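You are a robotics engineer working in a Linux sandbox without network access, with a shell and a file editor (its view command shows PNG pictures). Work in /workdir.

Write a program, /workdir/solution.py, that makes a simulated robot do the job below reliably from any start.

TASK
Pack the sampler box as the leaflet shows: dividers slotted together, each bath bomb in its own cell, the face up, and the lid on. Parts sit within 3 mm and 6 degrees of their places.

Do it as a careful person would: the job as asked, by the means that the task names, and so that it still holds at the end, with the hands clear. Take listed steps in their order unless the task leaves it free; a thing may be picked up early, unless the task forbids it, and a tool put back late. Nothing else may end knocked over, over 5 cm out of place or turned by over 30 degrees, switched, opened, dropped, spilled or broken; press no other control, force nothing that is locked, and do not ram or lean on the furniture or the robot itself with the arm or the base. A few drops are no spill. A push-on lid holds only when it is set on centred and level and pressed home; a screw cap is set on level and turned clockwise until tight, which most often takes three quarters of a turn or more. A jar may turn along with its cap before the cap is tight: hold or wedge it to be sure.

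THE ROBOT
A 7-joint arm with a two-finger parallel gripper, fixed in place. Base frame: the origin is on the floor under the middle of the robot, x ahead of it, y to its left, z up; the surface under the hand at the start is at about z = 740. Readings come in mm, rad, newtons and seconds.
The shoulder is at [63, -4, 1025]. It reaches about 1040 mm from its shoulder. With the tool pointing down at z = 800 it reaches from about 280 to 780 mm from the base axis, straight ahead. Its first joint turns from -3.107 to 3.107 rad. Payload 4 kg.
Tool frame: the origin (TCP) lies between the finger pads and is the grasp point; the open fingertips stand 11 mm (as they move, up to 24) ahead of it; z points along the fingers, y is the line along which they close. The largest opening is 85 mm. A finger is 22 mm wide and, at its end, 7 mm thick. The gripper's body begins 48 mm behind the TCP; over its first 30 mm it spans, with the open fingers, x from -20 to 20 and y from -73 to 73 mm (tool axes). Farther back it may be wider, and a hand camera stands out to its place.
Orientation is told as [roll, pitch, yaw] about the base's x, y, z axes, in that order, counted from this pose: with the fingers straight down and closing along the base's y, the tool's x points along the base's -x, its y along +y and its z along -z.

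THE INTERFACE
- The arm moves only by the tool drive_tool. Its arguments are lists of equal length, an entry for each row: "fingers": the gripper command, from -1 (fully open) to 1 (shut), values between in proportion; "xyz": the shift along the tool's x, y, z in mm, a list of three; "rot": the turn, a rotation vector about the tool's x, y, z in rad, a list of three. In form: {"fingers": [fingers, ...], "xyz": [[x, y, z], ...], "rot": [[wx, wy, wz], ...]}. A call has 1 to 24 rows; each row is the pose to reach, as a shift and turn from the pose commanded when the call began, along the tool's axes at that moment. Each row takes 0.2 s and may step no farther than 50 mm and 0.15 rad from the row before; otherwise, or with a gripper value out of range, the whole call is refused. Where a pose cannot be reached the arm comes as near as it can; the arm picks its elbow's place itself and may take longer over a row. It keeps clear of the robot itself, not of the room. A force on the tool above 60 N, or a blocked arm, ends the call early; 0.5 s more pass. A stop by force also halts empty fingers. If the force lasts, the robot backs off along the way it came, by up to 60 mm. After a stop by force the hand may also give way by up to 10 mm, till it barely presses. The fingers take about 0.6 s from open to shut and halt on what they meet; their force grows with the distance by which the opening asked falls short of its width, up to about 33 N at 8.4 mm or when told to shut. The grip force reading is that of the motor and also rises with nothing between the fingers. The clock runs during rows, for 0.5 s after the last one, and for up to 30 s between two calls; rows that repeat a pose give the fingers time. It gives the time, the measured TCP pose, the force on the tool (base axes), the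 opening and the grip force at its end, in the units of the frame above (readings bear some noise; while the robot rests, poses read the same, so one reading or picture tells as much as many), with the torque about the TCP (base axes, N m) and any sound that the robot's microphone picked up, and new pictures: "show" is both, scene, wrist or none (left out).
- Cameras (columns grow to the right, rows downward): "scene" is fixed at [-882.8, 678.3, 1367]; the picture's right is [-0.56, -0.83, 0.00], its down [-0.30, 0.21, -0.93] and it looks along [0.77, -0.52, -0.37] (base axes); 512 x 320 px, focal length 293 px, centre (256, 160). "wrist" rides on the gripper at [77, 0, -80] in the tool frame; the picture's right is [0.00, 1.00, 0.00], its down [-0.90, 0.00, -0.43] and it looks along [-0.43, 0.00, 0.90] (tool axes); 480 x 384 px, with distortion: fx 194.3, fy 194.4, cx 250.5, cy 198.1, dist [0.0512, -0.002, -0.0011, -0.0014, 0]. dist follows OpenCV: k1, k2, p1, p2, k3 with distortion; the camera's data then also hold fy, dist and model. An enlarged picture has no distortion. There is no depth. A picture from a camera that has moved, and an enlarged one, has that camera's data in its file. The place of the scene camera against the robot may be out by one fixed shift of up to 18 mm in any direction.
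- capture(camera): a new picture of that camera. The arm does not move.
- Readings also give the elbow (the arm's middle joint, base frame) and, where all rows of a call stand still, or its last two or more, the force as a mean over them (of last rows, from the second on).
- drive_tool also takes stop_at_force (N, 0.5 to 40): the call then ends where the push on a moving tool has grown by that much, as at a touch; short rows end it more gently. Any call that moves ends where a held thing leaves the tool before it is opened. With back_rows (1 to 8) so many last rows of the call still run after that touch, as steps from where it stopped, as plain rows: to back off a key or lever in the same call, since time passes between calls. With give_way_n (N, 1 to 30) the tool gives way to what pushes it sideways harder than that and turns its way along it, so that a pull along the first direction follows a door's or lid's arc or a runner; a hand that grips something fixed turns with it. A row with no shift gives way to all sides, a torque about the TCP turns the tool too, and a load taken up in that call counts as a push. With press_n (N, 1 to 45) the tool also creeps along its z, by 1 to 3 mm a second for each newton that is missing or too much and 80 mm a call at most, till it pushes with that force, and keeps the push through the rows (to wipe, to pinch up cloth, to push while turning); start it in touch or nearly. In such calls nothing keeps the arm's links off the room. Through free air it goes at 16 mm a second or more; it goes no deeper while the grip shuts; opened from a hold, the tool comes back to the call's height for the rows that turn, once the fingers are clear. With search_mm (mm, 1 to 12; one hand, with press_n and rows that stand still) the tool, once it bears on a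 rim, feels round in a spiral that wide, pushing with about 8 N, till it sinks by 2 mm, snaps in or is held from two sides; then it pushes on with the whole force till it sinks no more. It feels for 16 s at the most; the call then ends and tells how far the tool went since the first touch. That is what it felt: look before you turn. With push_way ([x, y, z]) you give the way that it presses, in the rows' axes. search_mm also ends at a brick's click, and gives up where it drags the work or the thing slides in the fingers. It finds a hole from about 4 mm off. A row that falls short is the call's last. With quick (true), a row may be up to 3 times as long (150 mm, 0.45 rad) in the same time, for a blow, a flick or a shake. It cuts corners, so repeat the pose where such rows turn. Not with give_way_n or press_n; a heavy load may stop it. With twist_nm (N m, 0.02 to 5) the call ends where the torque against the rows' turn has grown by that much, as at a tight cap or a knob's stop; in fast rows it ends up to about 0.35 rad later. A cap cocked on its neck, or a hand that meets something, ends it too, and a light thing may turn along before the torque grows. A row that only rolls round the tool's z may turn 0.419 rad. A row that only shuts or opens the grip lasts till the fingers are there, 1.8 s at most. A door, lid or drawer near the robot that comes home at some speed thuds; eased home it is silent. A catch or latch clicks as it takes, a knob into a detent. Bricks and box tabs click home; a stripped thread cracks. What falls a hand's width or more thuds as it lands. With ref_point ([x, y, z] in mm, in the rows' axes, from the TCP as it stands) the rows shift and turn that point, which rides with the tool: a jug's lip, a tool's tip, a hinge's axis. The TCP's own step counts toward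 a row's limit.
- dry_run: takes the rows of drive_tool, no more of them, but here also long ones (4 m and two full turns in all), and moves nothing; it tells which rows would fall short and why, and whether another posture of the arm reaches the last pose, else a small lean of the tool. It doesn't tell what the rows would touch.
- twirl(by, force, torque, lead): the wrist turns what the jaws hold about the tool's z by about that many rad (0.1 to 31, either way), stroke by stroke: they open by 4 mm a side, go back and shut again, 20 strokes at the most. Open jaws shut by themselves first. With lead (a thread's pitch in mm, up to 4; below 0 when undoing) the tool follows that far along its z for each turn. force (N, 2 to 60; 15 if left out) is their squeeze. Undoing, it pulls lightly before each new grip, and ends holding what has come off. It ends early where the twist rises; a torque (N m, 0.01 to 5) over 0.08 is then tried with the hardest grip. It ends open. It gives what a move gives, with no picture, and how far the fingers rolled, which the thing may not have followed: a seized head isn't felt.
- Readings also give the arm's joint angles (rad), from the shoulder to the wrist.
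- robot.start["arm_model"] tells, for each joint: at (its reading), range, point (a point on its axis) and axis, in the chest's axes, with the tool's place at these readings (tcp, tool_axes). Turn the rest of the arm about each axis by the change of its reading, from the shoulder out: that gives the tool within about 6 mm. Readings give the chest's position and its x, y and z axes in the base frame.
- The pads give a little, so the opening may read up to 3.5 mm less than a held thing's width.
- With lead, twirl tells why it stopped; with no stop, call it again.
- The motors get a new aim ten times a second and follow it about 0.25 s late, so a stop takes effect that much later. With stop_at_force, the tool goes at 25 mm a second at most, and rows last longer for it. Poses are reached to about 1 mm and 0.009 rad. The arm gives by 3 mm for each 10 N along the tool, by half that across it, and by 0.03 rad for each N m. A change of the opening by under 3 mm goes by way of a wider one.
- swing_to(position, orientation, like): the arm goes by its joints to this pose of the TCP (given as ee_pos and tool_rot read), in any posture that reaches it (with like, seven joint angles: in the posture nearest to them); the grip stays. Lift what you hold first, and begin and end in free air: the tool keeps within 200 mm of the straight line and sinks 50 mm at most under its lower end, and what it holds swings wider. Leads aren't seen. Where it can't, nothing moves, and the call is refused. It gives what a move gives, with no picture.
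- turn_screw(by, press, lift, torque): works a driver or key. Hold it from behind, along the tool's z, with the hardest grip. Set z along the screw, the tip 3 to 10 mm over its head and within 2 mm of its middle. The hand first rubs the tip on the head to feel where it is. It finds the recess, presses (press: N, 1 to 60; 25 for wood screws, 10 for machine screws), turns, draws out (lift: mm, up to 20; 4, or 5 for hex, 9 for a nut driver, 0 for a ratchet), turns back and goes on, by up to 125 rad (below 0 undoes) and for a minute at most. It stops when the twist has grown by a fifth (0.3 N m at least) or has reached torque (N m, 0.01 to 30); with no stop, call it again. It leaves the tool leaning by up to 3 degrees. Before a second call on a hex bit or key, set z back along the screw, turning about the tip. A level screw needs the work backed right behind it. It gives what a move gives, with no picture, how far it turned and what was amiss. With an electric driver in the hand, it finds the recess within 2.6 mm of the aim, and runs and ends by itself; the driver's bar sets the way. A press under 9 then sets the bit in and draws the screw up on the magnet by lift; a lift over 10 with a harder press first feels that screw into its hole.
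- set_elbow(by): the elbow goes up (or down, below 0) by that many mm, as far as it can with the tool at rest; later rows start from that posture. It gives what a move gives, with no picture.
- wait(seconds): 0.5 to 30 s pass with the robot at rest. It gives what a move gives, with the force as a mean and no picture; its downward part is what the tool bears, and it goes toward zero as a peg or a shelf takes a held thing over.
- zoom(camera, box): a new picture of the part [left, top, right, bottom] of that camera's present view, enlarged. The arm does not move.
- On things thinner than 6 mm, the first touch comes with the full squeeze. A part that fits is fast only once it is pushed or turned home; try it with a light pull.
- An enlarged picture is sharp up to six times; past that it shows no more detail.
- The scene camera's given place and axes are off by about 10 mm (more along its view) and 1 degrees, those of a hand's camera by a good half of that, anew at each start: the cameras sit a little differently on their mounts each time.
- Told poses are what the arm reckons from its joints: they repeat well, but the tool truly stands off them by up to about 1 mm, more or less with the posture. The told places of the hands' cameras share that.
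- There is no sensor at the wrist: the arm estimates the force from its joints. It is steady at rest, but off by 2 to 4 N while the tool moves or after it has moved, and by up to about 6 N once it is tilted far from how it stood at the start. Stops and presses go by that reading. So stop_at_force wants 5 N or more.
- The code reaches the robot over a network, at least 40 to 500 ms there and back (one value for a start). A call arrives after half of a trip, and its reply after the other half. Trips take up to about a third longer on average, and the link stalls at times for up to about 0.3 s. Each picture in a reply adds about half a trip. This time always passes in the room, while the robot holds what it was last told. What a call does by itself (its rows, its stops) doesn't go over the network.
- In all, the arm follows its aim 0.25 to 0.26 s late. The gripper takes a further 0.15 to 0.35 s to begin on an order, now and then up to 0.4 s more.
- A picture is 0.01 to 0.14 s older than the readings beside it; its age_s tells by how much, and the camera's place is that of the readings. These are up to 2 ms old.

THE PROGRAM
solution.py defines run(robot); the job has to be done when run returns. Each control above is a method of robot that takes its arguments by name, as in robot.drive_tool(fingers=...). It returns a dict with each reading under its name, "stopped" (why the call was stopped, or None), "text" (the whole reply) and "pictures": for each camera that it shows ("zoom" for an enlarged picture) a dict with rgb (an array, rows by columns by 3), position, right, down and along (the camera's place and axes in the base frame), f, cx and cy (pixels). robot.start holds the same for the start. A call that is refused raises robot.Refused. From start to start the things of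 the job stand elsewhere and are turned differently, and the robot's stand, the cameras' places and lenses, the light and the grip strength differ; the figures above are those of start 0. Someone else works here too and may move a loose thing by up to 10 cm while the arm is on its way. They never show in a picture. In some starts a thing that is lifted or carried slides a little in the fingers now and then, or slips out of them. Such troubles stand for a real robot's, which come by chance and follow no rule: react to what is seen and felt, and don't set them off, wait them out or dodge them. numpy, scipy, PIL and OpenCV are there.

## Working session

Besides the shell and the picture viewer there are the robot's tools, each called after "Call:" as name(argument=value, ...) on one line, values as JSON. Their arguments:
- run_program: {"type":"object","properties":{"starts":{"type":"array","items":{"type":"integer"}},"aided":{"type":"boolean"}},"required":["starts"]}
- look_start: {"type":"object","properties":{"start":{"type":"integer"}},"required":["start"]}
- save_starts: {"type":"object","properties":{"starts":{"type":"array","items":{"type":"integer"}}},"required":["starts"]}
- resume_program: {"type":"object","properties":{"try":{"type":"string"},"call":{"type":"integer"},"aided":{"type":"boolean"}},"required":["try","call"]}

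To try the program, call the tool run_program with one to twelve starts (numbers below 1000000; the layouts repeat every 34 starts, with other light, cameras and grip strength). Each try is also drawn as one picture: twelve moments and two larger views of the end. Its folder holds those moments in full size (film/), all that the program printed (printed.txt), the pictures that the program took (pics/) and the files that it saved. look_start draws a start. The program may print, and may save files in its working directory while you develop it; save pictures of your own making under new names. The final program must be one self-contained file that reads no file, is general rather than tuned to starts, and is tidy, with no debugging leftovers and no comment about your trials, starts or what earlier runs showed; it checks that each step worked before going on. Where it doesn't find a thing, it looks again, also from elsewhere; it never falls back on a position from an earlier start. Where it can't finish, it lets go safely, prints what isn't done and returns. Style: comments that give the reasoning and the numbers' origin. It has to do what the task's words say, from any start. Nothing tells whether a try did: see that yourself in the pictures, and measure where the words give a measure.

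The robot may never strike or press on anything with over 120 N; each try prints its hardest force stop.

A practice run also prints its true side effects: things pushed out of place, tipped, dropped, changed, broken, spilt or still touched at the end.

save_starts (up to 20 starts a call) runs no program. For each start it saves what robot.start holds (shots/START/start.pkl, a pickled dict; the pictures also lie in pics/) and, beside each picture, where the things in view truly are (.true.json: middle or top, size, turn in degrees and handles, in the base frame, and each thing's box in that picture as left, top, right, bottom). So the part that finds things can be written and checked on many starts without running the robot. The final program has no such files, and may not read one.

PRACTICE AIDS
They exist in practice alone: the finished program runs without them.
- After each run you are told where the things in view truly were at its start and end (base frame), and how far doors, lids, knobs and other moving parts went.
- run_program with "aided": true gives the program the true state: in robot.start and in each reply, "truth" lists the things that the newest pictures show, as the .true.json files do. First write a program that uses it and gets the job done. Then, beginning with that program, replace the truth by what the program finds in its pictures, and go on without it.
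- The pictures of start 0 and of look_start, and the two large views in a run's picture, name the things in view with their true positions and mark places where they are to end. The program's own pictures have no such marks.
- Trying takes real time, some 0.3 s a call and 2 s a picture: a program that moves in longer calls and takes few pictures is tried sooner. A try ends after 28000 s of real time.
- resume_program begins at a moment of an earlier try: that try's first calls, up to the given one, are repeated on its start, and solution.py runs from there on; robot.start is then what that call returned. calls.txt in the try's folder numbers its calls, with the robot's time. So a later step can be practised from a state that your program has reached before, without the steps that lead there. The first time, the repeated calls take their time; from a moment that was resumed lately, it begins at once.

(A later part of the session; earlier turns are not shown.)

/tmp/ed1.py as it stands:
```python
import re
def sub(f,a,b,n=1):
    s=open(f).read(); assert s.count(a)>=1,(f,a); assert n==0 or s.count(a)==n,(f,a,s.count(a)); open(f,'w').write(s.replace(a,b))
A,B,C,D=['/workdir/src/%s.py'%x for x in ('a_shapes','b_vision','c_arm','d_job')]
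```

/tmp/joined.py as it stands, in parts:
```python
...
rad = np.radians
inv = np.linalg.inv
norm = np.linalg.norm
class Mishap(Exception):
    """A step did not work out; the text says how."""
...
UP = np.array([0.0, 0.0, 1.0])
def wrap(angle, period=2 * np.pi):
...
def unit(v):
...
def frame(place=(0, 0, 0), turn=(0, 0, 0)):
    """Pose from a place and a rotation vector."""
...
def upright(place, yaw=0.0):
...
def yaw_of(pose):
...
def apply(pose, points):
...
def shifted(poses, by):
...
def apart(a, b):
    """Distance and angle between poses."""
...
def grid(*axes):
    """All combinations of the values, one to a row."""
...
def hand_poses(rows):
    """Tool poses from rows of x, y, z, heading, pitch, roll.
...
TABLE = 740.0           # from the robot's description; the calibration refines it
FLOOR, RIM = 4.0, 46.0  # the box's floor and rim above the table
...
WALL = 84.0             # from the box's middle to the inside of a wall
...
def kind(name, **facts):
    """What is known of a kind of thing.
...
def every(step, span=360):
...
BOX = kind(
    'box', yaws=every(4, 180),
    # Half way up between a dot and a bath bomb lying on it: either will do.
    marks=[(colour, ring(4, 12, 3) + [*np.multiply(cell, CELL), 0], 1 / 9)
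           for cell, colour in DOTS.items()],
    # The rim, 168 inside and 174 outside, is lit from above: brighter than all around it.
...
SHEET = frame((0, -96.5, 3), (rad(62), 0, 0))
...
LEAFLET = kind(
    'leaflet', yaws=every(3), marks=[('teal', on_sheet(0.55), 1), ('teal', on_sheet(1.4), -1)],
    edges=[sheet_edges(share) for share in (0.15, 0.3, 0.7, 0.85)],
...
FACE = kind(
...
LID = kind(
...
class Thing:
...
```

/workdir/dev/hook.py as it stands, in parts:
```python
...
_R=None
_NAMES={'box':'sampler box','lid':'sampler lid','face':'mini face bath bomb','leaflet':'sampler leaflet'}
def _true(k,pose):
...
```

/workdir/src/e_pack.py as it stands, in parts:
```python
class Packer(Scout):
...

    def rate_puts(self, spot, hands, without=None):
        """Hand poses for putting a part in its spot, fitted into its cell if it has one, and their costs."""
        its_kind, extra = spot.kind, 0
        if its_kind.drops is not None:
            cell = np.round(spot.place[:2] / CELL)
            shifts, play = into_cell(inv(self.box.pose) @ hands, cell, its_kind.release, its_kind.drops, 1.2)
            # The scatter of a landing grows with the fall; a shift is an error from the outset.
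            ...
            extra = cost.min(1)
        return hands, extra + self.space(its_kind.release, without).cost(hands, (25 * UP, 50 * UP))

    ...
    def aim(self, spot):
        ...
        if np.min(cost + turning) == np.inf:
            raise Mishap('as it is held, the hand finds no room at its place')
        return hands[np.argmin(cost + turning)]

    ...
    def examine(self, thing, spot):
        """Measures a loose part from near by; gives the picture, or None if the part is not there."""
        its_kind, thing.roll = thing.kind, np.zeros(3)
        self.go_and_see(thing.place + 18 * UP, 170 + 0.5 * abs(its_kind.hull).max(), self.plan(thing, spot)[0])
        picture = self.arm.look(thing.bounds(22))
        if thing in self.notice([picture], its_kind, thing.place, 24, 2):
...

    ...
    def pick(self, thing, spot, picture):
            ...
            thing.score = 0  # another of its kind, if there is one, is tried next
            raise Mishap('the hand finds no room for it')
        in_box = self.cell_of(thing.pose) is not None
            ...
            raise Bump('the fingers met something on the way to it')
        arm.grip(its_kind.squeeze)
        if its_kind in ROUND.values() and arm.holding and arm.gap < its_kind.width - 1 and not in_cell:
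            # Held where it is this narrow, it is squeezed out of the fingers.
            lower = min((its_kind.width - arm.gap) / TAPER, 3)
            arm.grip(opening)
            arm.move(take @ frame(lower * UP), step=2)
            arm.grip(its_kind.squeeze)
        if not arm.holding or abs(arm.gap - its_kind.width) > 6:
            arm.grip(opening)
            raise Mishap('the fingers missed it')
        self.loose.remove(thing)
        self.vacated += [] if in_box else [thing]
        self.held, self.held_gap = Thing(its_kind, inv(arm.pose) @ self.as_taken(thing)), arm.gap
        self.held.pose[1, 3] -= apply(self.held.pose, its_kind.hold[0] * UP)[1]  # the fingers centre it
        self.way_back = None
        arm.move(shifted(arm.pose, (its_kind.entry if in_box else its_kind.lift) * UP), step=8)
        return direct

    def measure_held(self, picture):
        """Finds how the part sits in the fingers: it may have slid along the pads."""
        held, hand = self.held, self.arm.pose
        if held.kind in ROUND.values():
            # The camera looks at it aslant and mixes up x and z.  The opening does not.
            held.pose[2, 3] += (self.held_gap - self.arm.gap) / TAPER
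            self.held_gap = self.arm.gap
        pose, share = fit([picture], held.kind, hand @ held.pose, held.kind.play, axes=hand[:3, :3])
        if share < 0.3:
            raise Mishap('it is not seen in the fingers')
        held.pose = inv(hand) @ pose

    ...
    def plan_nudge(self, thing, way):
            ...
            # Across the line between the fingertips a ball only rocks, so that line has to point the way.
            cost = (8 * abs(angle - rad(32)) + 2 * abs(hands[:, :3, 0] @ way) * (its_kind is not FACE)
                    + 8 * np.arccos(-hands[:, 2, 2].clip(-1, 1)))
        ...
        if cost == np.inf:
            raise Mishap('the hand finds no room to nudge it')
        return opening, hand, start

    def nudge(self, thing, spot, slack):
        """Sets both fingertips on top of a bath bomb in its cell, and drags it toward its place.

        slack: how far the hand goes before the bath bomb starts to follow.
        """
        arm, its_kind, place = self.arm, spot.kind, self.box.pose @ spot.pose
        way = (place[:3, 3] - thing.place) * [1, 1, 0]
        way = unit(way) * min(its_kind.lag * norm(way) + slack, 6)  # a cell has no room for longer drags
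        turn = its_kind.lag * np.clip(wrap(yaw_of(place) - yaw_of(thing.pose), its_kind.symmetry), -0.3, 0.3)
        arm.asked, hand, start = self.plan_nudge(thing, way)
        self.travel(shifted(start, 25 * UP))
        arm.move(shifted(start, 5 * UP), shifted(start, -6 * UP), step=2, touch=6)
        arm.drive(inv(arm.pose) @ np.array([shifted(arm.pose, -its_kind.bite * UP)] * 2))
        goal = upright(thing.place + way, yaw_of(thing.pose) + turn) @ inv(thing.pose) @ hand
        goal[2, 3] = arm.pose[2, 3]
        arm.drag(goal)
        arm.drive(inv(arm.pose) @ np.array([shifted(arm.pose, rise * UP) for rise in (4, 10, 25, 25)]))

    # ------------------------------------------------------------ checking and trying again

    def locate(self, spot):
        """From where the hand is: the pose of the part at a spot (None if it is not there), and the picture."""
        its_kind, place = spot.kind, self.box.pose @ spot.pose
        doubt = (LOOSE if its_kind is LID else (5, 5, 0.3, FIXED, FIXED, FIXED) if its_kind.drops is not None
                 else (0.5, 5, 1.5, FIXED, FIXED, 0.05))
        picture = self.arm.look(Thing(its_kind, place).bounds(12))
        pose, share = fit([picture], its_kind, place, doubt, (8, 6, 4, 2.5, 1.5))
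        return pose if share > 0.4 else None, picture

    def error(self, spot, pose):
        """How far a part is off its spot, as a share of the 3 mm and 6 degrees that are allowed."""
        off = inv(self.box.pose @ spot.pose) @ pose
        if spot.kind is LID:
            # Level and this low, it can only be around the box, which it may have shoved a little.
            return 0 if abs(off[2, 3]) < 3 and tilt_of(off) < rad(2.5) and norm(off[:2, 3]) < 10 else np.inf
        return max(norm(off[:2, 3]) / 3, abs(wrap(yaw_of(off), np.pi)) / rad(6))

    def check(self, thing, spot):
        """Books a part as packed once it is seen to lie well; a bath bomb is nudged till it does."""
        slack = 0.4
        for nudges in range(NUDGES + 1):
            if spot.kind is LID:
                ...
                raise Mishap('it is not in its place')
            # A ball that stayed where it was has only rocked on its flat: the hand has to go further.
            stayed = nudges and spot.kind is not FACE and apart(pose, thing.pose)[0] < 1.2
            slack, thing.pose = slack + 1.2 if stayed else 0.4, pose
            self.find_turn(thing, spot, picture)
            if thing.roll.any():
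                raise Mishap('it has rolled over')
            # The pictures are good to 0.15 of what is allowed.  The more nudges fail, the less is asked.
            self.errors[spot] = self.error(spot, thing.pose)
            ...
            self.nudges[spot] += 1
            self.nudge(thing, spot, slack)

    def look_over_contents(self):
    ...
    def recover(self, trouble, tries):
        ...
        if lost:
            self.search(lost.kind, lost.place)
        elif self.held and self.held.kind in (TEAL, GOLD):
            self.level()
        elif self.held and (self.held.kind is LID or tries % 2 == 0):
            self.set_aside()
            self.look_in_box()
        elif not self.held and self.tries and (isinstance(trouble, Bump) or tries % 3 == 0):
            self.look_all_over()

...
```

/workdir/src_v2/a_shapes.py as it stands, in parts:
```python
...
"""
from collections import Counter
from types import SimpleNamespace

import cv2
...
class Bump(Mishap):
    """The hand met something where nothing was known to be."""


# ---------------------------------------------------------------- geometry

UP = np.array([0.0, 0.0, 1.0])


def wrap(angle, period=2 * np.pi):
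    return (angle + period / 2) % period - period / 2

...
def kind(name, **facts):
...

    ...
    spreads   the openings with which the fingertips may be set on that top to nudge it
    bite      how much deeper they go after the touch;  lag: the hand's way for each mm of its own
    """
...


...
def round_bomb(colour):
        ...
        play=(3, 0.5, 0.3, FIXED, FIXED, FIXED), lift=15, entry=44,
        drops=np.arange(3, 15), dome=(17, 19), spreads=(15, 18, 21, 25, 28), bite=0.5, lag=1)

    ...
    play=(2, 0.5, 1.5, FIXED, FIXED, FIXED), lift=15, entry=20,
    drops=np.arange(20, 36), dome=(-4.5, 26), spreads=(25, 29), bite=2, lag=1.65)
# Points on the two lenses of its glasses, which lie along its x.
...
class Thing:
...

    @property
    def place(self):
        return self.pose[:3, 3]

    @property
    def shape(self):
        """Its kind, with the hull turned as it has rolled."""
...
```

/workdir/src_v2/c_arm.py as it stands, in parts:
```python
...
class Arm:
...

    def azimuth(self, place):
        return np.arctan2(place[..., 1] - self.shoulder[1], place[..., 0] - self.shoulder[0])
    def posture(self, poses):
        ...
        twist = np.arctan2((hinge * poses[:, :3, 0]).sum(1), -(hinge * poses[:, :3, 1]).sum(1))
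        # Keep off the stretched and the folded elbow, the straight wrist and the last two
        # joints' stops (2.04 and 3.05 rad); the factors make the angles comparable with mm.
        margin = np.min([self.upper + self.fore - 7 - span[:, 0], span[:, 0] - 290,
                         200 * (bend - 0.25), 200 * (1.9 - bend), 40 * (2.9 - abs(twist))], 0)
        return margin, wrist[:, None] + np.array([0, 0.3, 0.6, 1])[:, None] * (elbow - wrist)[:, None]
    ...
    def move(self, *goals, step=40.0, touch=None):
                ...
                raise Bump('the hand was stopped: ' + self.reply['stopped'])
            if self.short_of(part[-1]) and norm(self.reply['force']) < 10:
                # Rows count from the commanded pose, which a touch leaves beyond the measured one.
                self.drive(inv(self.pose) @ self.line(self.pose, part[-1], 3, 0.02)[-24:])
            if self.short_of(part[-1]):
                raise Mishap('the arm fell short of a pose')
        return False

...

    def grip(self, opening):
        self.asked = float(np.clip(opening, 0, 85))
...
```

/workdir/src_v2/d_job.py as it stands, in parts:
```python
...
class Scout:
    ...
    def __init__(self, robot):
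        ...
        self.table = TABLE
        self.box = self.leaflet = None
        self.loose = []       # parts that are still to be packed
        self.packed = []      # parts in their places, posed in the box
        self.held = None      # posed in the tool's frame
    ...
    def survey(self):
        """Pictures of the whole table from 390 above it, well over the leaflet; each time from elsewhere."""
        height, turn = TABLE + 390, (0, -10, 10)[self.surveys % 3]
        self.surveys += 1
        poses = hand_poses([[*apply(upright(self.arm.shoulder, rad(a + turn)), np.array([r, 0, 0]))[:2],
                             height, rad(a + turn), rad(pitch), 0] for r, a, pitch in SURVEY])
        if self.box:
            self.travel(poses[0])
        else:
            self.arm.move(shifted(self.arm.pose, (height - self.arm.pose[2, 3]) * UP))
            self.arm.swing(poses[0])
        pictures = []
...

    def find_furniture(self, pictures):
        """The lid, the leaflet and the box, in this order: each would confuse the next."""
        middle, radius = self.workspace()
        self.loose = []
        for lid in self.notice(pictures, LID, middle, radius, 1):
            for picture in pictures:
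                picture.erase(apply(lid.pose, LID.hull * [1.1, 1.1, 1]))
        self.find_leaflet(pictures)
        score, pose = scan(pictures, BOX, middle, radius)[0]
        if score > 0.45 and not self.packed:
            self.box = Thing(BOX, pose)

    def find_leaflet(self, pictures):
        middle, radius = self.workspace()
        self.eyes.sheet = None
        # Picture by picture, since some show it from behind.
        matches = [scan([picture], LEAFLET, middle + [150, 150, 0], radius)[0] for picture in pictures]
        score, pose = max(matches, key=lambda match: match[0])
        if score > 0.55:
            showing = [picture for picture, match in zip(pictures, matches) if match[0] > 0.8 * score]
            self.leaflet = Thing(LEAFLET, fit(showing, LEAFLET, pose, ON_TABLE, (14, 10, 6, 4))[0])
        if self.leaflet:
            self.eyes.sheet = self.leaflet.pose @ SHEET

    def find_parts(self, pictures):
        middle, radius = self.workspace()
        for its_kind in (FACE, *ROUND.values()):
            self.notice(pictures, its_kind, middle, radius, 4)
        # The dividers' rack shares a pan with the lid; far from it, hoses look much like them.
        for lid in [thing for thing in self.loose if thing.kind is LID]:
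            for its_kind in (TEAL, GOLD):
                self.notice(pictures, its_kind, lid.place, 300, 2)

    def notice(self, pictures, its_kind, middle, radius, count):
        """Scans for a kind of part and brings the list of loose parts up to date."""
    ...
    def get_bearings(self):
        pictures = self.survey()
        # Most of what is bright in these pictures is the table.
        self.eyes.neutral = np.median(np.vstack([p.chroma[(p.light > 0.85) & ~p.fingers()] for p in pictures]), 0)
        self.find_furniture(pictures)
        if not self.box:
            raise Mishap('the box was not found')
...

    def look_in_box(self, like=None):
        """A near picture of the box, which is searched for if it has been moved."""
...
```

```bash
cd /workdir; grep -v "belt fit\|locate fit\|measure_box\|calibrate" runs/029_start1/log.txt | cut -c1-420 | sed 's/ bath bomb//' | grep -B7 -A5 "no room\|^bearings" | cut -c1-520| head -40; python3 - <<'E'
import glob,re,pickle,numpy as np
# what the mover did in each aided run: things whose true place jumped
for d in sorted(glob.glob('/workdir/runs/0[23][569]_start*')):
    try: T=open(d+'/log.txt').read()
    except: continue
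    for m in re.finditer(r'\[(\d+)\] (pick|examine) fit (\w+).*share (0\.[0-4]\d) err \[(.*?)\]',T): print(d[14:],m[1],m[2],m[3],m[4],m[5])
E
```

```text
    [12] find_leaflet fit leaflet (792.7 460.4 740.0|-46.8 t0.0) moved [ 0.3 -0.6  0. ] share 0.46 
    [28] find_leaflet fit leaflet (788.6 459.7 740.4|-46.5 t0.1) moved [-2.2  0.1  0.1] share 0.62 err [   3.7    5.7 -122.1] yaw -46.0 tilt 0
bearings t=67 mount [0.1 1.9 5.7] box (548.7 207.4 740.4|112.5 t0.0) leaflet (788.6 459.7 740.4|-46.5 t0.1) [('lid', 0.92, 823, 95), ('face', 0.79, 436, 518), ('face', 0.45, 262, 917), ('pink', 0.93, 430, 641), ('pink', 0.89, 472, 440), ('blue', 0.85, 676, 311), ('blue', 0.85, 238, 548), ('blue', 0.52, 529, 935), ('blue', 0.5, 481, 830), ('gree', 0.87, 376, 404), ('gree', 0.84, 139, 488), ('purp', 0.94, 409, 329), ('
    [32] examine fit teal divider (663.8 -64.3 744.2|135.1 t0.0) moved [-0.   0.3 -0.1] share 1.00 err [0.8 1.7 0.2] yaw -45.0 tilt 0
    [34] pick fit teal divider (663.7 -64.3 744.0|135.1 t0.0) moved [-0.   0.1 -0.2] share 1.00 err [ 0.7  1.7 -0. ] yaw -45.0 tilt 0
  [37] picked  teal divider (664 -64 818 h-45 p0 r-0) gap 0.0 q3 0.04
      [38] stopped in row 1: the held thing left the tool; the commande  [664.4, -63.6, 818.9] [0.2, 0.9, 1.3] 0.0
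teal divider: it slipped out of the fingers
--
  [92] picked  gold divider (714 -14 818 h-45 p-0 r0) gap 2.7 q3 0.08
    [94] measure_held fit gold divider (539.6 235.3 805.0|-156.8 t0.1) moved [-0.7 -0.2 -0.3] share 1.00 err [0.7 1.3 0. ] yaw 23.0 tilt 0
  [96] let go (29 1 41 h-90 p-0 r0) part (28.8 -0.3 3.6|90.2 t0.2) gap 2.7
  pressed -0.8
  off gold divider [0 0] [ 0.2 -1.4 -0.2] yaw 0.1 E0.48 err [0.7 1.1 0.4] yaw 24.0 tilt 0
[103] t=215 PACKED gold divider
    [105] examine fit gold divider (737.9 9.8 744.5|135.3 t0.0) moved [ 2.  -0.5  0.1] share 0.93 err [1.9 1.8 0.5] yaw -45.0 tilt 0
gold divider: the hand finds no room for it
    [108] examine fit gold divider (738.0 10.1 744.5|135.3 t0.0) moved [ 0.1 -0.3  0.1] share 0.90 err [2.  2.1 0.5] yaw -45.0 tilt 0
gold divider: the hand finds no room for it
    [111] examine fit gold divider (737.7 10.1 744.5|135.2 t0.0) moved [0.2 0.2 0.1] share 0.92 err [1.7 2.1 0.5] yaw -45.0 tilt 0
gold divider: the hand finds no room for it
    [123] find_leaflet fit leaflet (789.0 459.5 740.5|-46.0 t0.1) moved [ 0.4 -1.7  0.1] share 0.50 
    [128] examine fit gold divider (737.8 10.2 744.5|135.2 t0.0) moved [-1.8 -0.7  0.1] share 0.92 err [1.8 2.2 0.5] yaw -45.0 tilt 0
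    [130] pick fit gold divider (737.7 9.8 744.6|135.2 t0.0) moved [-0.3  0.3  0.1] share 0.88 err [1.7 1.8 0.6] yaw -45.0 tilt 0
  [133] picked  gold divider (737 10 819 h-45 p-0 r0) gap 2.7 q3 0.31
    [135] measure_held fit gold divider (561.8 183.1 805.7|-156.6 t0.1) moved [-0.  -0.3 -0.4] share 1.00 err [-0.2  1.1  2.7] yaw 23.0 tilt 0
035_start4 194 pick purple 0.00 -16.4 -75.   -3.2
036_start17 114 examine teal 0.00 34.1 29.9 -0.5
036_start21 180 pick purple 0.00 -58.2  -4.5  -0.2
036_start22 117 pick green 0.00 -37.4  35.6  -2.3
```

```bash
cd /workdir; python3 - <<'E'
exec(open('/tmp/ed1.py').read()); E_='/workdir/src/e_pack.py'
# ---- exceptions
sub(A,'''    """The hand met something where nothing was known to be."""
''','''    """The hand met something where nothing was known to be."""


class Short(Mishap):
    """The arm did not get to a pose."""


class NoRoom(Mishap):
    """No pose of the hand is both within reach and clear of things."""
''')
sub(A,"from collections import Counter\n","from collections import Counter\nfrom contextlib import suppress\n")
sub(A,", bite=0.5, lag=1)",", bite=0.5)"); sub(A,", bite=2, lag=1.65)",", bite=2)")
sub(A,"after the touch;  lag: the hand's way for each mm of its own","after the touch")
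# ---- arm
sub(C,'''        # Keep off the stretched and the folded elbow, the straight wrist and the last two
        # joints' stops (2.04 and 3.05 rad); the factors make the angles comparable with mm.
        margin = np.min([self.upper + self.fore - 7 - span[:, 0], span[:, 0] - 290,
''','''        ahead = ((elbow - self.shoulder) * unit(way * [1, 1, 0])).sum(1)
        # Keep off the stretched and the folded elbow, the plumb upper arm, the straight wrist and the
        # last two joints' stops (2.04 and 3.05 rad); the factors make the angles comparable with mm.
        margin = np.min([self.upper + self.fore - 7 - span[:, 0], span[:, 0] - 290, ahead - 40,
''')
sub(C,'''            if self.short_of(part[-1]) and norm(self.reply['force']) < 10:
                # Rows count from the commanded pose, which a touch leaves beyond the measured one.
                self.drive(inv(self.pose) @ self.line(self.pose, part[-1], 3, 0.02)[-24:])
            if self.short_of(part[-1]):
                raise Mishap('the arm fell short of a pose')
''','''            rest = self.line(self.pose, part[-1], 3, 0.02)
            if self.short_of(part[-1]) and len(rest) < 12 and norm(self.reply['force']) < 10:
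                # Rows count from the commanded pose, which a touch leaves beyond the measured one.
                self.drive(inv(self.pose) @ rest)
            if self.short_of(part[-1]):
                raise Short('the arm fell short of a pose')
''')
sub(C,'''    def azimuth(self, place):''','''    @property
    def wound_up(self):
        """Whether joints 1 and 3 have turned far against each other, or the wrist has flipped."""
        return abs(self.reply['joint angles'][2]) > 1.0 or self.reply['joint angles'][5] < 0

    def azimuth(self, place):''')
sub(C,'''    def grip(self, opening):''','''    def step(self, *shifts):
        """Short shifts in the base's axes, counted from the commanded pose, which a push leaves unchanged."""
        self.drive(inv(self.pose) @ np.array([shifted(self.pose, shift) for shift in (*shifts, shifts[-1])]))

    def grip(self, opening):''')
# ---- scout
sub(D,'''        self.box = self.leaflet = None
''','''        self.box = self.leaflet = None
        self.home = None      # where the box was first seen
''')
sub(D,'''        self.way_back = None
        space = self.space(max(self.arm.gap, self.arm.asked), load=self.held)
        self.arm.move(*space.route(self.arm.pose, goal), step=28 if self.held else 44)
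        self.arm.raise_elbow()
        self.way_back = goal
''','''        arm, self.way_back = self.arm, None
        space = self.space(max(arm.gap, arm.asked), load=self.held)
        if arm.wound_up:
            high = self.high_pose(480, arm.azimuth(arm.pose[:3, 3]), rad(15))
            with suppress(Short):
                arm.move(*space.route(arm.pose, high), step=28)
            if arm.pose[2, 3] > high[2, 3] - 50:
                arm.swing(high)
        arm.move(*space.route(arm.pose, goal), step=28 if self.held else 44)
        arm.raise_elbow()
        self.way_back = goal

    def high_pose(self, distance, azimuth, pitch):
        """A pose of the hand 390 above the table, well over the leaflet."""
        x, y, _ = apply(upright(self.arm.shoulder, azimuth), np.array([distance, 0, 0]))
        return hand_poses([x, y, TABLE + 390, azimuth, pitch, 0])[0]
''')
sub(D,'''        """Pictures of the whole table from 390 above it, well over the leaflet; each time from elsewhere."""
        height, turn = TABLE + 390, (0, -10, 10)[self.surveys % 3]
        self.surveys += 1
        poses = hand_poses([[*apply(upright(self.arm.shoulder, rad(a + turn)), np.array([r, 0, 0]))[:2],
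                             height, rad(a + turn), rad(pitch), 0] for r, a, pitch in SURVEY])
        if self.box:
            self.travel(poses[0])
        else:
            self.arm.move(shifted(self.arm.pose, (height - self.arm.pose[2, 3]) * UP))
''','''        """Pictures of the whole table, each time from elsewhere."""
        turn = (0, -10, 10)[self.surveys % 3]
        self.surveys += 1
        poses = [self.high_pose(distance, rad(azimuth + turn), rad(pitch)) for distance, azimuth, pitch in SURVEY]
        if self.box:
            self.travel(poses[0])
        else:
            with suppress(Short):
                self.arm.move(shifted(self.arm.pose, (poses[0] - self.arm.pose)[2, 3] * UP))
''')
s=open(D).read()
i=s.index("    def find_furniture(self, pictures):"); j=s.index("    def notice(self, pictures")
s=s[:i]+'''    def find_furniture(self, pictures):
        """The lid, and then the leaflet.  Gives the pictures with the lid erased: it looks like the leaflet's."""
        pictures = [Picture(self.eyes, picture.data, picture.hand, picture.gap) for picture in pictures]
        middle, radius = self.workspace()
        self.loose, self.eyes.sheet = [], None
        for lid in self.notice(pictures, LID, middle, radius, 1):
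            for picture in pictures:
                picture.erase(apply(lid.pose, LID.hull * [1.1, 1.1, 1]))
        # Picture by picture, since some show it from behind.
        matches = [scan([picture], LEAFLET, middle + [150, 150, 0], radius)[0] for picture in pictures]
        score, pose = max(matches, key=lambda match: match[0])
        if score > 0.55:
            showing = [picture for picture, match in zip(pictures, matches) if match[0] > 0.8 * score]
            self.leaflet = Thing(LEAFLET, fit(showing, LEAFLET, pose, ON_TABLE, (14, 10, 6, 4))[0])
        if self.leaflet:
            self.eyes.sheet = self.leaflet.pose @ SHEET
        return pictures

    def find_parts(self, pictures):
        middle, radius = self.workspace()
        for its_kind in (FACE, *ROUND.values()):
            self.notice(pictures, its_kind, middle, radius, 4)
        # The dividers' rack shares a pan with the lid.  Far from it, hoses look much like
        # them, and so does the print along the foot of the leaflet.
        for lid in [thing for thing in self.loose if thing.kind is LID]:
            for its_kind in (TEAL, GOLD):
                found = self.notice(pictures, its_kind, lid.place, 300, 6)
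                found = [thing for thing in found if not self.leaflet
                         or (abs(inv(self.leaflet.pose) @ thing.pose)[:2, 3] > [230, 135]).any()][:2]
                self.loose = [thing for thing in self.loose if thing.kind is not its_kind or thing in found]

'''+s[j:]
i=s.index("        self.find_furniture(pictures)\n        if not self.box:"); j=s.index("    def look_in_box(")
s=s[:i]+'''        score, pose = scan(self.find_furniture(pictures), BOX, *self.workspace())[0]
        if score < 0.45:
            raise Mishap('the box was not found')
        self.box = Thing(BOX, pose)
        self.home = self.box.place if self.home is None else self.home
        self.calibrate()
        if norm(self.home - self.box.place) < 25:  # no more than the survey's own error
            self.home = self.box.place
        self.find_parts(self.find_furniture(pictures))

    def measure_box(self, picture):
        """Follows the box by its rim; tells whether it is still about where it was.

        Shoved by over 4, it still fits on two walls of four; then the fit is begun from all around.
        """
        def fit_from(shift):
            return fit([picture], BOX, self.box.pose @ frame(shift), ON_TABLE, (4, 2.5, 1.5, 1.5))

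        pose, share = fit_from((0, 0, 0))
        if share < 0.85:
            pose, share = max(map(fit_from, grid([0, -6, 6], [0, -6, 6], [0])), key=lambda result: result[1])
        if share < 0.68:
            return False
        self.box.pose = upright((*pose[:2, 3], self.table), yaw_of(pose))
        return True

'''+s[j:]
open(D,'w').write(s)
sub(D,'''        pictures = self.survey()
        self.find_furniture(pictures)
        self.look_in_box()
''','''        pictures = self.find_furniture(self.survey())
        self.look_in_box()
''')
# ---- packer
sub(E_,'''    def rate_puts(self, spot, hands, without=None):
        """Hand poses for putting a part in its spot, fitted into its cell if it has one, and their costs."""
        its_kind, extra = spot.kind, 0
''','''    def rate_puts(self, spot, hands, without=None):
        """Hand poses for putting a part in its spot, fitted into its cell if it has one, and their costs."""
        its_kind, extra = spot.kind, 0
        release = max(its_kind.release, self.arm.gap) if self.held else its_kind.release
''')
sub(E_,"cell, its_kind.release, its_kind.drops, 1.2)","cell, release, its_kind.drops, 1.2)")
sub(E_,"extra + self.space(its_kind.release, without)","extra + self.space(release, without)")
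sub(E_,"raise Mishap('as it is held, the hand finds no room at its place')","raise NoRoom('as it is held, the hand finds no room at its place')")
sub(E_,"raise Mishap('the hand finds no room for it')","raise NoRoom('the hand finds no room for it')")
sub(E_,"raise Mishap('the hand finds no room to nudge it')","raise NoRoom('the hand finds no room to nudge it')")
sub(E_,'''        its_kind, thing.roll = thing.kind, np.zeros(3)
''','''        its_kind, thing.roll = thing.kind, np.zeros(3)
        thing.score = 0  # till it is seen anew, others of its kind come first
''')
s=open(E_).read()
i=s.index("        arm.grip(its_kind.squeeze)\n        if its_kind in ROUND"); j=s.index("    def measure_held(self, picture):")
s=s[:i]+'''        arm.grip(its_kind.squeeze)
        for _ in range(3):
            if its_kind not in ROUND.values() or in_cell or not arm.holding or arm.gap > its_kind.width - 1:
                break
            # Held where it is this narrow, it is squeezed out of the fingers.  The hand
            # rides up on it meanwhile, which accounts for a third of the narrowness.
            lower = min(0.67 * (its_kind.width - arm.gap) / TAPER, 2.5)
            arm.grip(opening)
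            arm.step(lower * take[:3, 2])
            arm.grip(its_kind.squeeze)
        if not arm.holding or abs(arm.gap - its_kind.width) > 6:
            arm.grip(opening)
            raise Mishap('the fingers missed it')
        self.loose.remove(thing)
        self.vacated += [] if in_box else [thing]
        self.held, self.held_gap = Thing(its_kind, inv(arm.pose) @ self.as_taken(thing)), arm.gap
        self.held.pose[1, 3] -= apply(self.held.pose, its_kind.hold[0] * UP)[1]  # the fingers centre it
        self.way_back, take = None, arm.pose
        arm.move(shifted(take, (its_kind.entry if in_box else its_kind.lift) * UP), step=8)
        if not arm.holding:
            raise Mishap('it slipped out of the fingers')
        if its_kind in ROUND.values() and not in_box and arm.gap < min(self.held_gap, its_kind.width) - 2:
            # It would not stay in the fingers for the whole way.
            arm.move(shifted(take, (self.held_gap - arm.gap) / TAPER * UP), step=4, touch=TOUCH)
            self.let_go(thing.pose, opening)
            raise Mishap('it slid in the fingers')
        return direct

'''+s[j:]
i=s.index("    def nudge(self, thing, spot, slack):"); j=s.index("    # ------------------------------------------------------------ checking and trying again")
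s=s[:i]+'''    def nudge(self, thing, spot, slack):
        """Sets both fingertips on top of a bath bomb in its cell, and drags it toward its place.

        slack: how much further than it the hand is to shift and turn.  Gives the hand's shift and turn.
        """
        arm, place = self.arm, self.box.pose @ spot.pose
        way = (place[:3, 3] - thing.place) * [1, 1, 0]
        way = unit(way) * min(norm(way) + min(slack[0], 1.5 * norm(way)), 6)  # a cell has no room for more
        turn = wrap(yaw_of(place) - yaw_of(thing.pose), np.pi) * (spot.kind is FACE)
        turn = np.clip(turn + np.clip(turn, -slack[1], slack[1]), -0.45, 0.45)
        arm.asked, hand, start = self.plan_nudge(thing, way)
        self.travel(shifted(start, 25 * UP))
        arm.move(shifted(start, 5 * UP), shifted(start, -6 * UP), step=2, touch=6)
        arm.step(-spot.kind.bite * UP)
        goal = upright(thing.place + way, yaw_of(thing.pose) + turn) @ inv(thing.pose) @ hand
        goal[2, 3] = arm.pose[2, 3]
        arm.drag(goal)
        arm.step(4 * UP, 10 * UP, 25 * UP)
        return way, turn

    def box_astray(self):
        """The way back for a box that was moved from its first place, or stands at the edge of reach; or None."""
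        out = (self.home - self.arm.shoulder) * [1, 1, 0]
        way = (self.home - self.box.place) * [1, 1, 0] - 20 * unit(out) * (norm(out) > 660)
        return way if norm(way) > 10 else None

    def slide_box(self, way):
        """Pinches the top 8 mm of a wall like a divider, above the contents, and slides the box."""
        arm = self.arm
        wall = upright((0, WALL + 1.5, RIM - 8 - TEAL.hold[0]))
        hands = np.vstack([self.box.pose @ upright((0, 0, 0), turn) @ wall @ grips(TEAL, np.zeros(2))
                           for turn in every(90)])
        cost = self.space(TEAL.release).cost(hands, [25 * UP]) + self.space(TEAL.release).cost(
            shifted(hands, way + 25 * UP), [])
        if cost.min() == np.inf:
            raise Mishap('the hand finds no room at the box')
        arm.asked, take = TEAL.release, hands[cost.argmin()]
        self.travel(shifted(take, 25 * UP))
        if arm.move(take, step=3, touch=TOUCH):
            raise Mishap('the fingers met something on the way to the wall')
        arm.grip(0)
        self.way_back = None
        if arm.holding:
            arm.move(shifted(take, way), step=4, touch=2 * TOUCH)
            self.box.pose = shifted(self.box.pose, (arm.pose - take)[:3, 3] * [1, 1, 0])
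        arm.grip(TEAL.release)
        arm.move(shifted(arm.pose, 25 * UP), step=8)
        self.look_in_box()

'''+s[j:]
open(E_,'w').write(s)
sub(E_,"2 * abs(hands[:, :3, 0] @ way) * (its_kind is not FACE)","2 * abs(hands[:, :3, 0] @ way)")
sub(E_,'''        slack = 0.4
        for nudges''','''        slack, way, turn = (0.5, rad(3)), None, 0
        for nudges''')
sub(E_,'''            # A ball that stayed where it was has only rocked on its flat: the hand has to go further.
            stayed = nudges and spot.kind is not FACE and apart(pose, thing.pose)[0] < 1.2
            slack, thing.pose = slack + 1.2 if stayed else 0.4, pose
            self.find_turn(thing, spot, picture)
            if thing.roll.any():
                raise Mishap('it has rolled over')
''','''            before, thing.pose = thing.pose, pose
            self.find_turn(thing, spot, picture)
            if thing.roll.any():
                raise Mishap('it has rolled over')
            if nudges:
                # It rocks or slips before it follows.  By as much as it fell behind, the hand goes further.
                slack = np.clip([(before[:3, 3] + way - thing.place) @ unit(way),
                                 wrap(yaw_of(before) + turn - yaw_of(thing.pose)) * np.sign(turn)], 0, [3, rad(7)])
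''')
sub(E_,"            self.nudge(thing, spot, slack)\n","            way, turn = self.nudge(thing, spot, slack)\n")
sub(E_,'''            self.search(lost.kind, lost.place)
        elif self.held and self.held.kind in''','''            self.search(lost.kind, lost.place)
        elif isinstance(trouble, NoRoom) and self.box_astray() is not None:
            if self.held:
                self.set_aside()
            self.look_in_box()
            self.slide_box(self.box_astray())
        elif self.held and self.held.kind in''')
E
grep -n "def box_astray" -A6 src/e_pack.py; sed -n '/def recover/,/def attempt/p' src/e_pack.py
```

```text
339:    def box_astray(self):
340-        """The way back for a box that was moved from its first place, or stands at the edge of reach; or None."""
341-        out = (self.home - self.arm.shoulder) * [1, 1, 0]
342-        way = (self.home - self.box.place) * [1, 1, 0] - 20 * unit(out) * (norm(out) > 660)
343-        return way if norm(way) > 10 else None
344-
345-    def slide_box(self, way):
    def recover(self, trouble, tries):
        """Gets the hand clear after a mishap, and finds out anew what may have been wrong."""
        arm, lost = self.arm, None
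        if self.held and not arm.holding:
            lost, self.held = Thing(self.held.kind, arm.pose @ self.held.pose), None
        if self.way_back is not None:
            arm.move(self.way_back, step=10)
        if lost:
            self.search(lost.kind, lost.place)
        elif isinstance(trouble, NoRoom) and self.box_astray() is not None:
            if self.held:
                self.set_aside()
            self.look_in_box()
            self.slide_box(self.box_astray())
        elif self.held and self.held.kind in (TEAL, GOLD):
            self.level()
        elif self.held and (self.held.kind is LID or tries % 2 == 0):
            self.set_aside()
            self.look_in_box()
        elif not self.held and self.tries and (isinstance(trouble, Bump) or tries % 3 == 0):
            self.look_all_over()

    def attempt(self, name, action, *arguments):
```

```bash
cd /workdir && wc -l src/*.py && cat dev/mk.sh && cat dev/hook.py && cat /tmp/ed1.py
```

```text
  399 src/a_shapes.py
  262 src/b_vision.py
  267 src/c_arm.py
  274 src/d_job.py
  525 src/e_pack.py
 1727 total
#!/bin/bash
# usage: mk.sh [extra python] [experiment file] -> solution.py with the dev hook
cd /workdir; cat src/[a-e]_*.py dev/hook.py $2 > solution.py; [ -n "$1" ] && echo "$1" >> solution.py; python3 -m py_compile solution.py && wc -l solution.py


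# ======== dev hook ========
import pickle, time as _time, traceback, builtins
_LOG=[]
def print(*a): _LOG.append(' '.join(str(x) for x in a))
def _show(pose): return '(%.1f %.1f %.1f|%.1f t%.1f)'%(*pose[:3,3],np.degrees(yaw_of(pose)),np.degrees(tilt_of(pose)))
class _Rec:
    def __init__(s,r):
        s._r=r; s.start=r.start; s.Refused=r.Refused; s.n=0; s.log=[('start',{},r.start)]; s.truth=r.start.get('truth',[]); s.clock=0; s.box=None
    def __getattr__(s,name):
        def call(**kw):
            s.n+=1
            r=getattr(s._r,name)(**kw); s.log.append((name,kw,r)); s.clock=r.get('clock',s.clock)
            if r.get('pictures'): s.truth=r.get('truth',[])
            snd=[(k,v) for k,v in r.items() if 'sound' in k or 'hear' in k or 'reach' in k]
            if name!='set_elbow' and (r.get('stopped') or snd): print('      [%d] %s'%(s.n,(r.get('stopped') or '')[:60]),snd or '',r.get('ee_pos'),r.get('force'),r.get('finger_gap'))
            return r
        return call
_R=None
_NAMES={'box':'sampler box','lid':'sampler lid','face':'mini face bath bomb','leaflet':'sampler leaflet'}
def _true(k,pose):
    n=_NAMES.get(k.name.split()[0],'card divider' if 'divider' in k.name else 'mini bath bomb')
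    T=[t for t in _R.truth if t['name']==n]
    if not T: return ''
    c=apply(pose,UP*{'sampler box':23,'sampler lid':21.5,'card divider':14,'mini bath bomb':18}.get(n,10.5)); t=min(T,key=lambda t:norm(c-t['centre']))
    return 'err %s yaw %s tilt %s'%((c-t['centre']).round(1),t.get('yaw'),t.get('tilt'))
_fit=fit
def fit(pictures,k,pose,doubt,*a,**kw):
    p,sh=_fit(pictures,k,pose,doubt,*a,**kw)
    if VERBOSE: print('    [%d] %s fit %s %s moved %s share %.2f %s'%(_R.n,traceback.extract_stack()[-2].name,k.name,_show(p),(inv(pose)@p)[:3,3].round(1),sh,_true(k,p)))
    return p,sh
def _wrap(cls,name,after):
    f=getattr(cls,name)
    def g(s,*a,**k):
        r=f(s,*a,**k); after(s,r,*a); return r
    setattr(cls,name,g)
def _hand(T): return '(%.0f %.0f %.0f h%.0f p%.0f r%.0f)'%(*T[:3,3],*np.degrees(Rotation.from_matrix(T[:3,:3]*[1,-1,-1]).as_euler('ZYX')*[1,-1,1]))
_wrap(Packer,'get_bearings',lambda s,r:print('bearings t=%.0f mount'%_R.clock,s.eyes.mount[:3,3].round(1),'box',_show(s.box.pose),'leaflet',s.leaflet and _show(s.leaflet.pose),[(t.kind.name[:4],round(t.score,2),*t.place[:2].round().astype(int).tolist()) for t in s.loose]))
_wrap(Packer,'pick',lambda s,r,*a:print('  [%d] picked'%_R.n,'' if r else 'DETOUR',s.held.kind.name,_hand(s.arm.pose),'gap',s.arm.gap,'q3 %.2f'%s.arm.reply['joint angles'][2]))
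def _mb(s,r,*a):
    if r:
        o=getattr(_R,'box',None); _R.box=s.box.pose
        if o is not None and apart(o,s.box.pose)[0]>1.2: print('  box moved',(inv(o)@s.box.pose)[:2,3].round(1),round(np.degrees(yaw_of(inv(o)@s.box.pose)),1))
_wrap(Packer,'measure_box',_mb)
_wrap(Packer,'press',lambda s,r,*a:print('  pressed %.1f'%r))
_wrap(Packer,'pack',lambda s,r,*a:print('[%d] t=%.0f PACKED'%(_R.n,_R.clock),a[0].kind.name))

def _error(s,r,spot,pose):
    off=inv(s.box.pose@spot.pose)@pose
    print('  off',spot.kind.name,np.round(spot.place[:2]/CELL).astype(int),off[:3,3].round(1),'yaw %.1f'%np.degrees(wrap(yaw_of(off),np.pi)),'E%.2f'%r,_true(spot.kind,s.box.pose@spot.pose))
_wrap(Packer,'error',_error)
_wrap(Packer,'nudge',lambda s,r,*a:EXPERIMENT or print('  [%d] nudged'%_R.n,_hand(inv(s.box.pose)@s.arm.pose),'gap',s.arm.gap))
_wrap(Packer,'look_over_contents',lambda s,r:print('  [%d] contents'%_R.n,r))
_fb=find_belt
def find_belt(pic,m):
    r=_fb(pic,m); print('    [%d] belt fit %.2f'%(_R.n,r[0]),r[1].round(2),_true(ROUND['pink'],frame(m-17*UP))); return r
_wrap(Packer,'find_roll',lambda s,r,t,*a:t.roll.any() and print('  [%d] ROLL'%_R.n,np.degrees(t.roll).round(),_true(t.kind,t.pose)))
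_lg=Packer.let_go
def _let_go(s,*o):
    h=inv(s.box.pose)@s.arm.pose; t=h@s.held.pose
    print('  [%d] let go'%_R.n,_hand(h),'part',_show(t),'gap',s.arm.gap); return _lg(s,*o)
Packer.let_go=_let_go
import io
_KINDS=[BOX,EMPTY_BOX,LEAFLET,TEAL,GOLD,FACE,LID,*ROUND.values(),*sum(STEPS,[])]
class _P(pickle.Pickler):
    def persistent_id(s,o):
        if o is _R: return -1
        if o is _R.Refused: return -2
        if o is Mishap: return -3
        for i,k in enumerate(_KINDS):
            if o is k: return i
class _U(pickle.Unpickler):
    def persistent_load(s,i): return [_R,_R.Refused,Mishap][-1-i] if i<0 else _KINDS[i]
    def find_class(s,m,n): return globals()[n] if n in ('Packer','Arm','Eyes','Thing','Picture') else super().find_class(m,n)
_STATES={}
def _save(p):
    import sys,types
    m=sys.modules.setdefault(Packer.__module__,types.ModuleType(Packer.__module__))
    for c in (Packer,Arm,Eyes,Thing,Picture): setattr(m,c.__name__,c)
    b=io.BytesIO(); _P(b).dump(p); _STATES[_R.n]=b.getvalue()
def _before(cls,name):
    f=getattr(cls,name)
    def g(s,*a,**k):
        _save(s); return f(s,*a,**k)
    setattr(cls,name,g)
_before(Packer,'pack'); _before(Packer,'put')
_wrap(Packer,'get_bearings',lambda s,r:_save(s))
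RESUME=None; EXPERIMENT=None; VERBOSE=True
_run=run
def run(robot):
    global _R
    _R=_Rec(robot); t0=_time.process_time()
    try:
        if RESUME or EXPERIMENT:
            if RESUME:
                import glob
                S=pickle.load(open(sorted(glob.glob('/workdir/runs/%s*'%RESUME[0]))[0]+'/states.pkl','rb'))
                p=_U(io.BytesIO(S[RESUME[1]])).load(); _R.n=RESUME[1]; _R.log*=RESUME[1]+1
            else:
                p=Packer(_R); p.get_bearings()
            (EXPERIMENT or Packer.finish)(p)
        else: _run(_R)
    except Exception: print(traceback.format_exc()[-1500:])
    print('calls',_R.n,'pictures',sum(1 for l in _R.log if l[2].get('pictures')),'clock',_R.clock,'cpu %.0f'%(_time.process_time()-t0))
    open('log.txt','w').write('\n'.join(_LOG)+'\n')
    if not EXPERIMENT: builtins.print('nudges',sum(' nudged ' in l for l in _LOG),'detours',sum('DETOUR' in l for l in _LOG),'rolls',sum('ROLL' in l for l in _LOG),'final',' '.join([l.split(' E')[1][:4] for l in _LOG if l.startswith('  off')][-10:]))
    builtins.print("\n".join([l[:170] for l in _LOG if (EXPERIMENT and " fit " not in l and "stopped in" not in l) or not l.startswith((" ","[","bearings"))][-(70 if EXPERIMENT else 6):]))
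    for l in _R.log:
        for p in (l[2].get('pictures') or {}).values():
            if l[0]!='start' : p['rgb']=cv2.imencode('.png',p['rgb'])[1]
    pickle.dump(_R.log,open('log.pkl','wb')); pickle.dump(_STATES,open('states.pkl','wb'))
import re
def sub(f,a,b,n=1):
    s=open(f).read(); assert s.count(a)>=1,(f,a); assert n==0 or s.count(a)==n,(f,a,s.count(a)); open(f,'w').write(s.replace(a,b))
A,B,C,D=['/workdir/src/%s.py'%x for x in ('a_shapes','b_vision','c_arm','d_job')]
```

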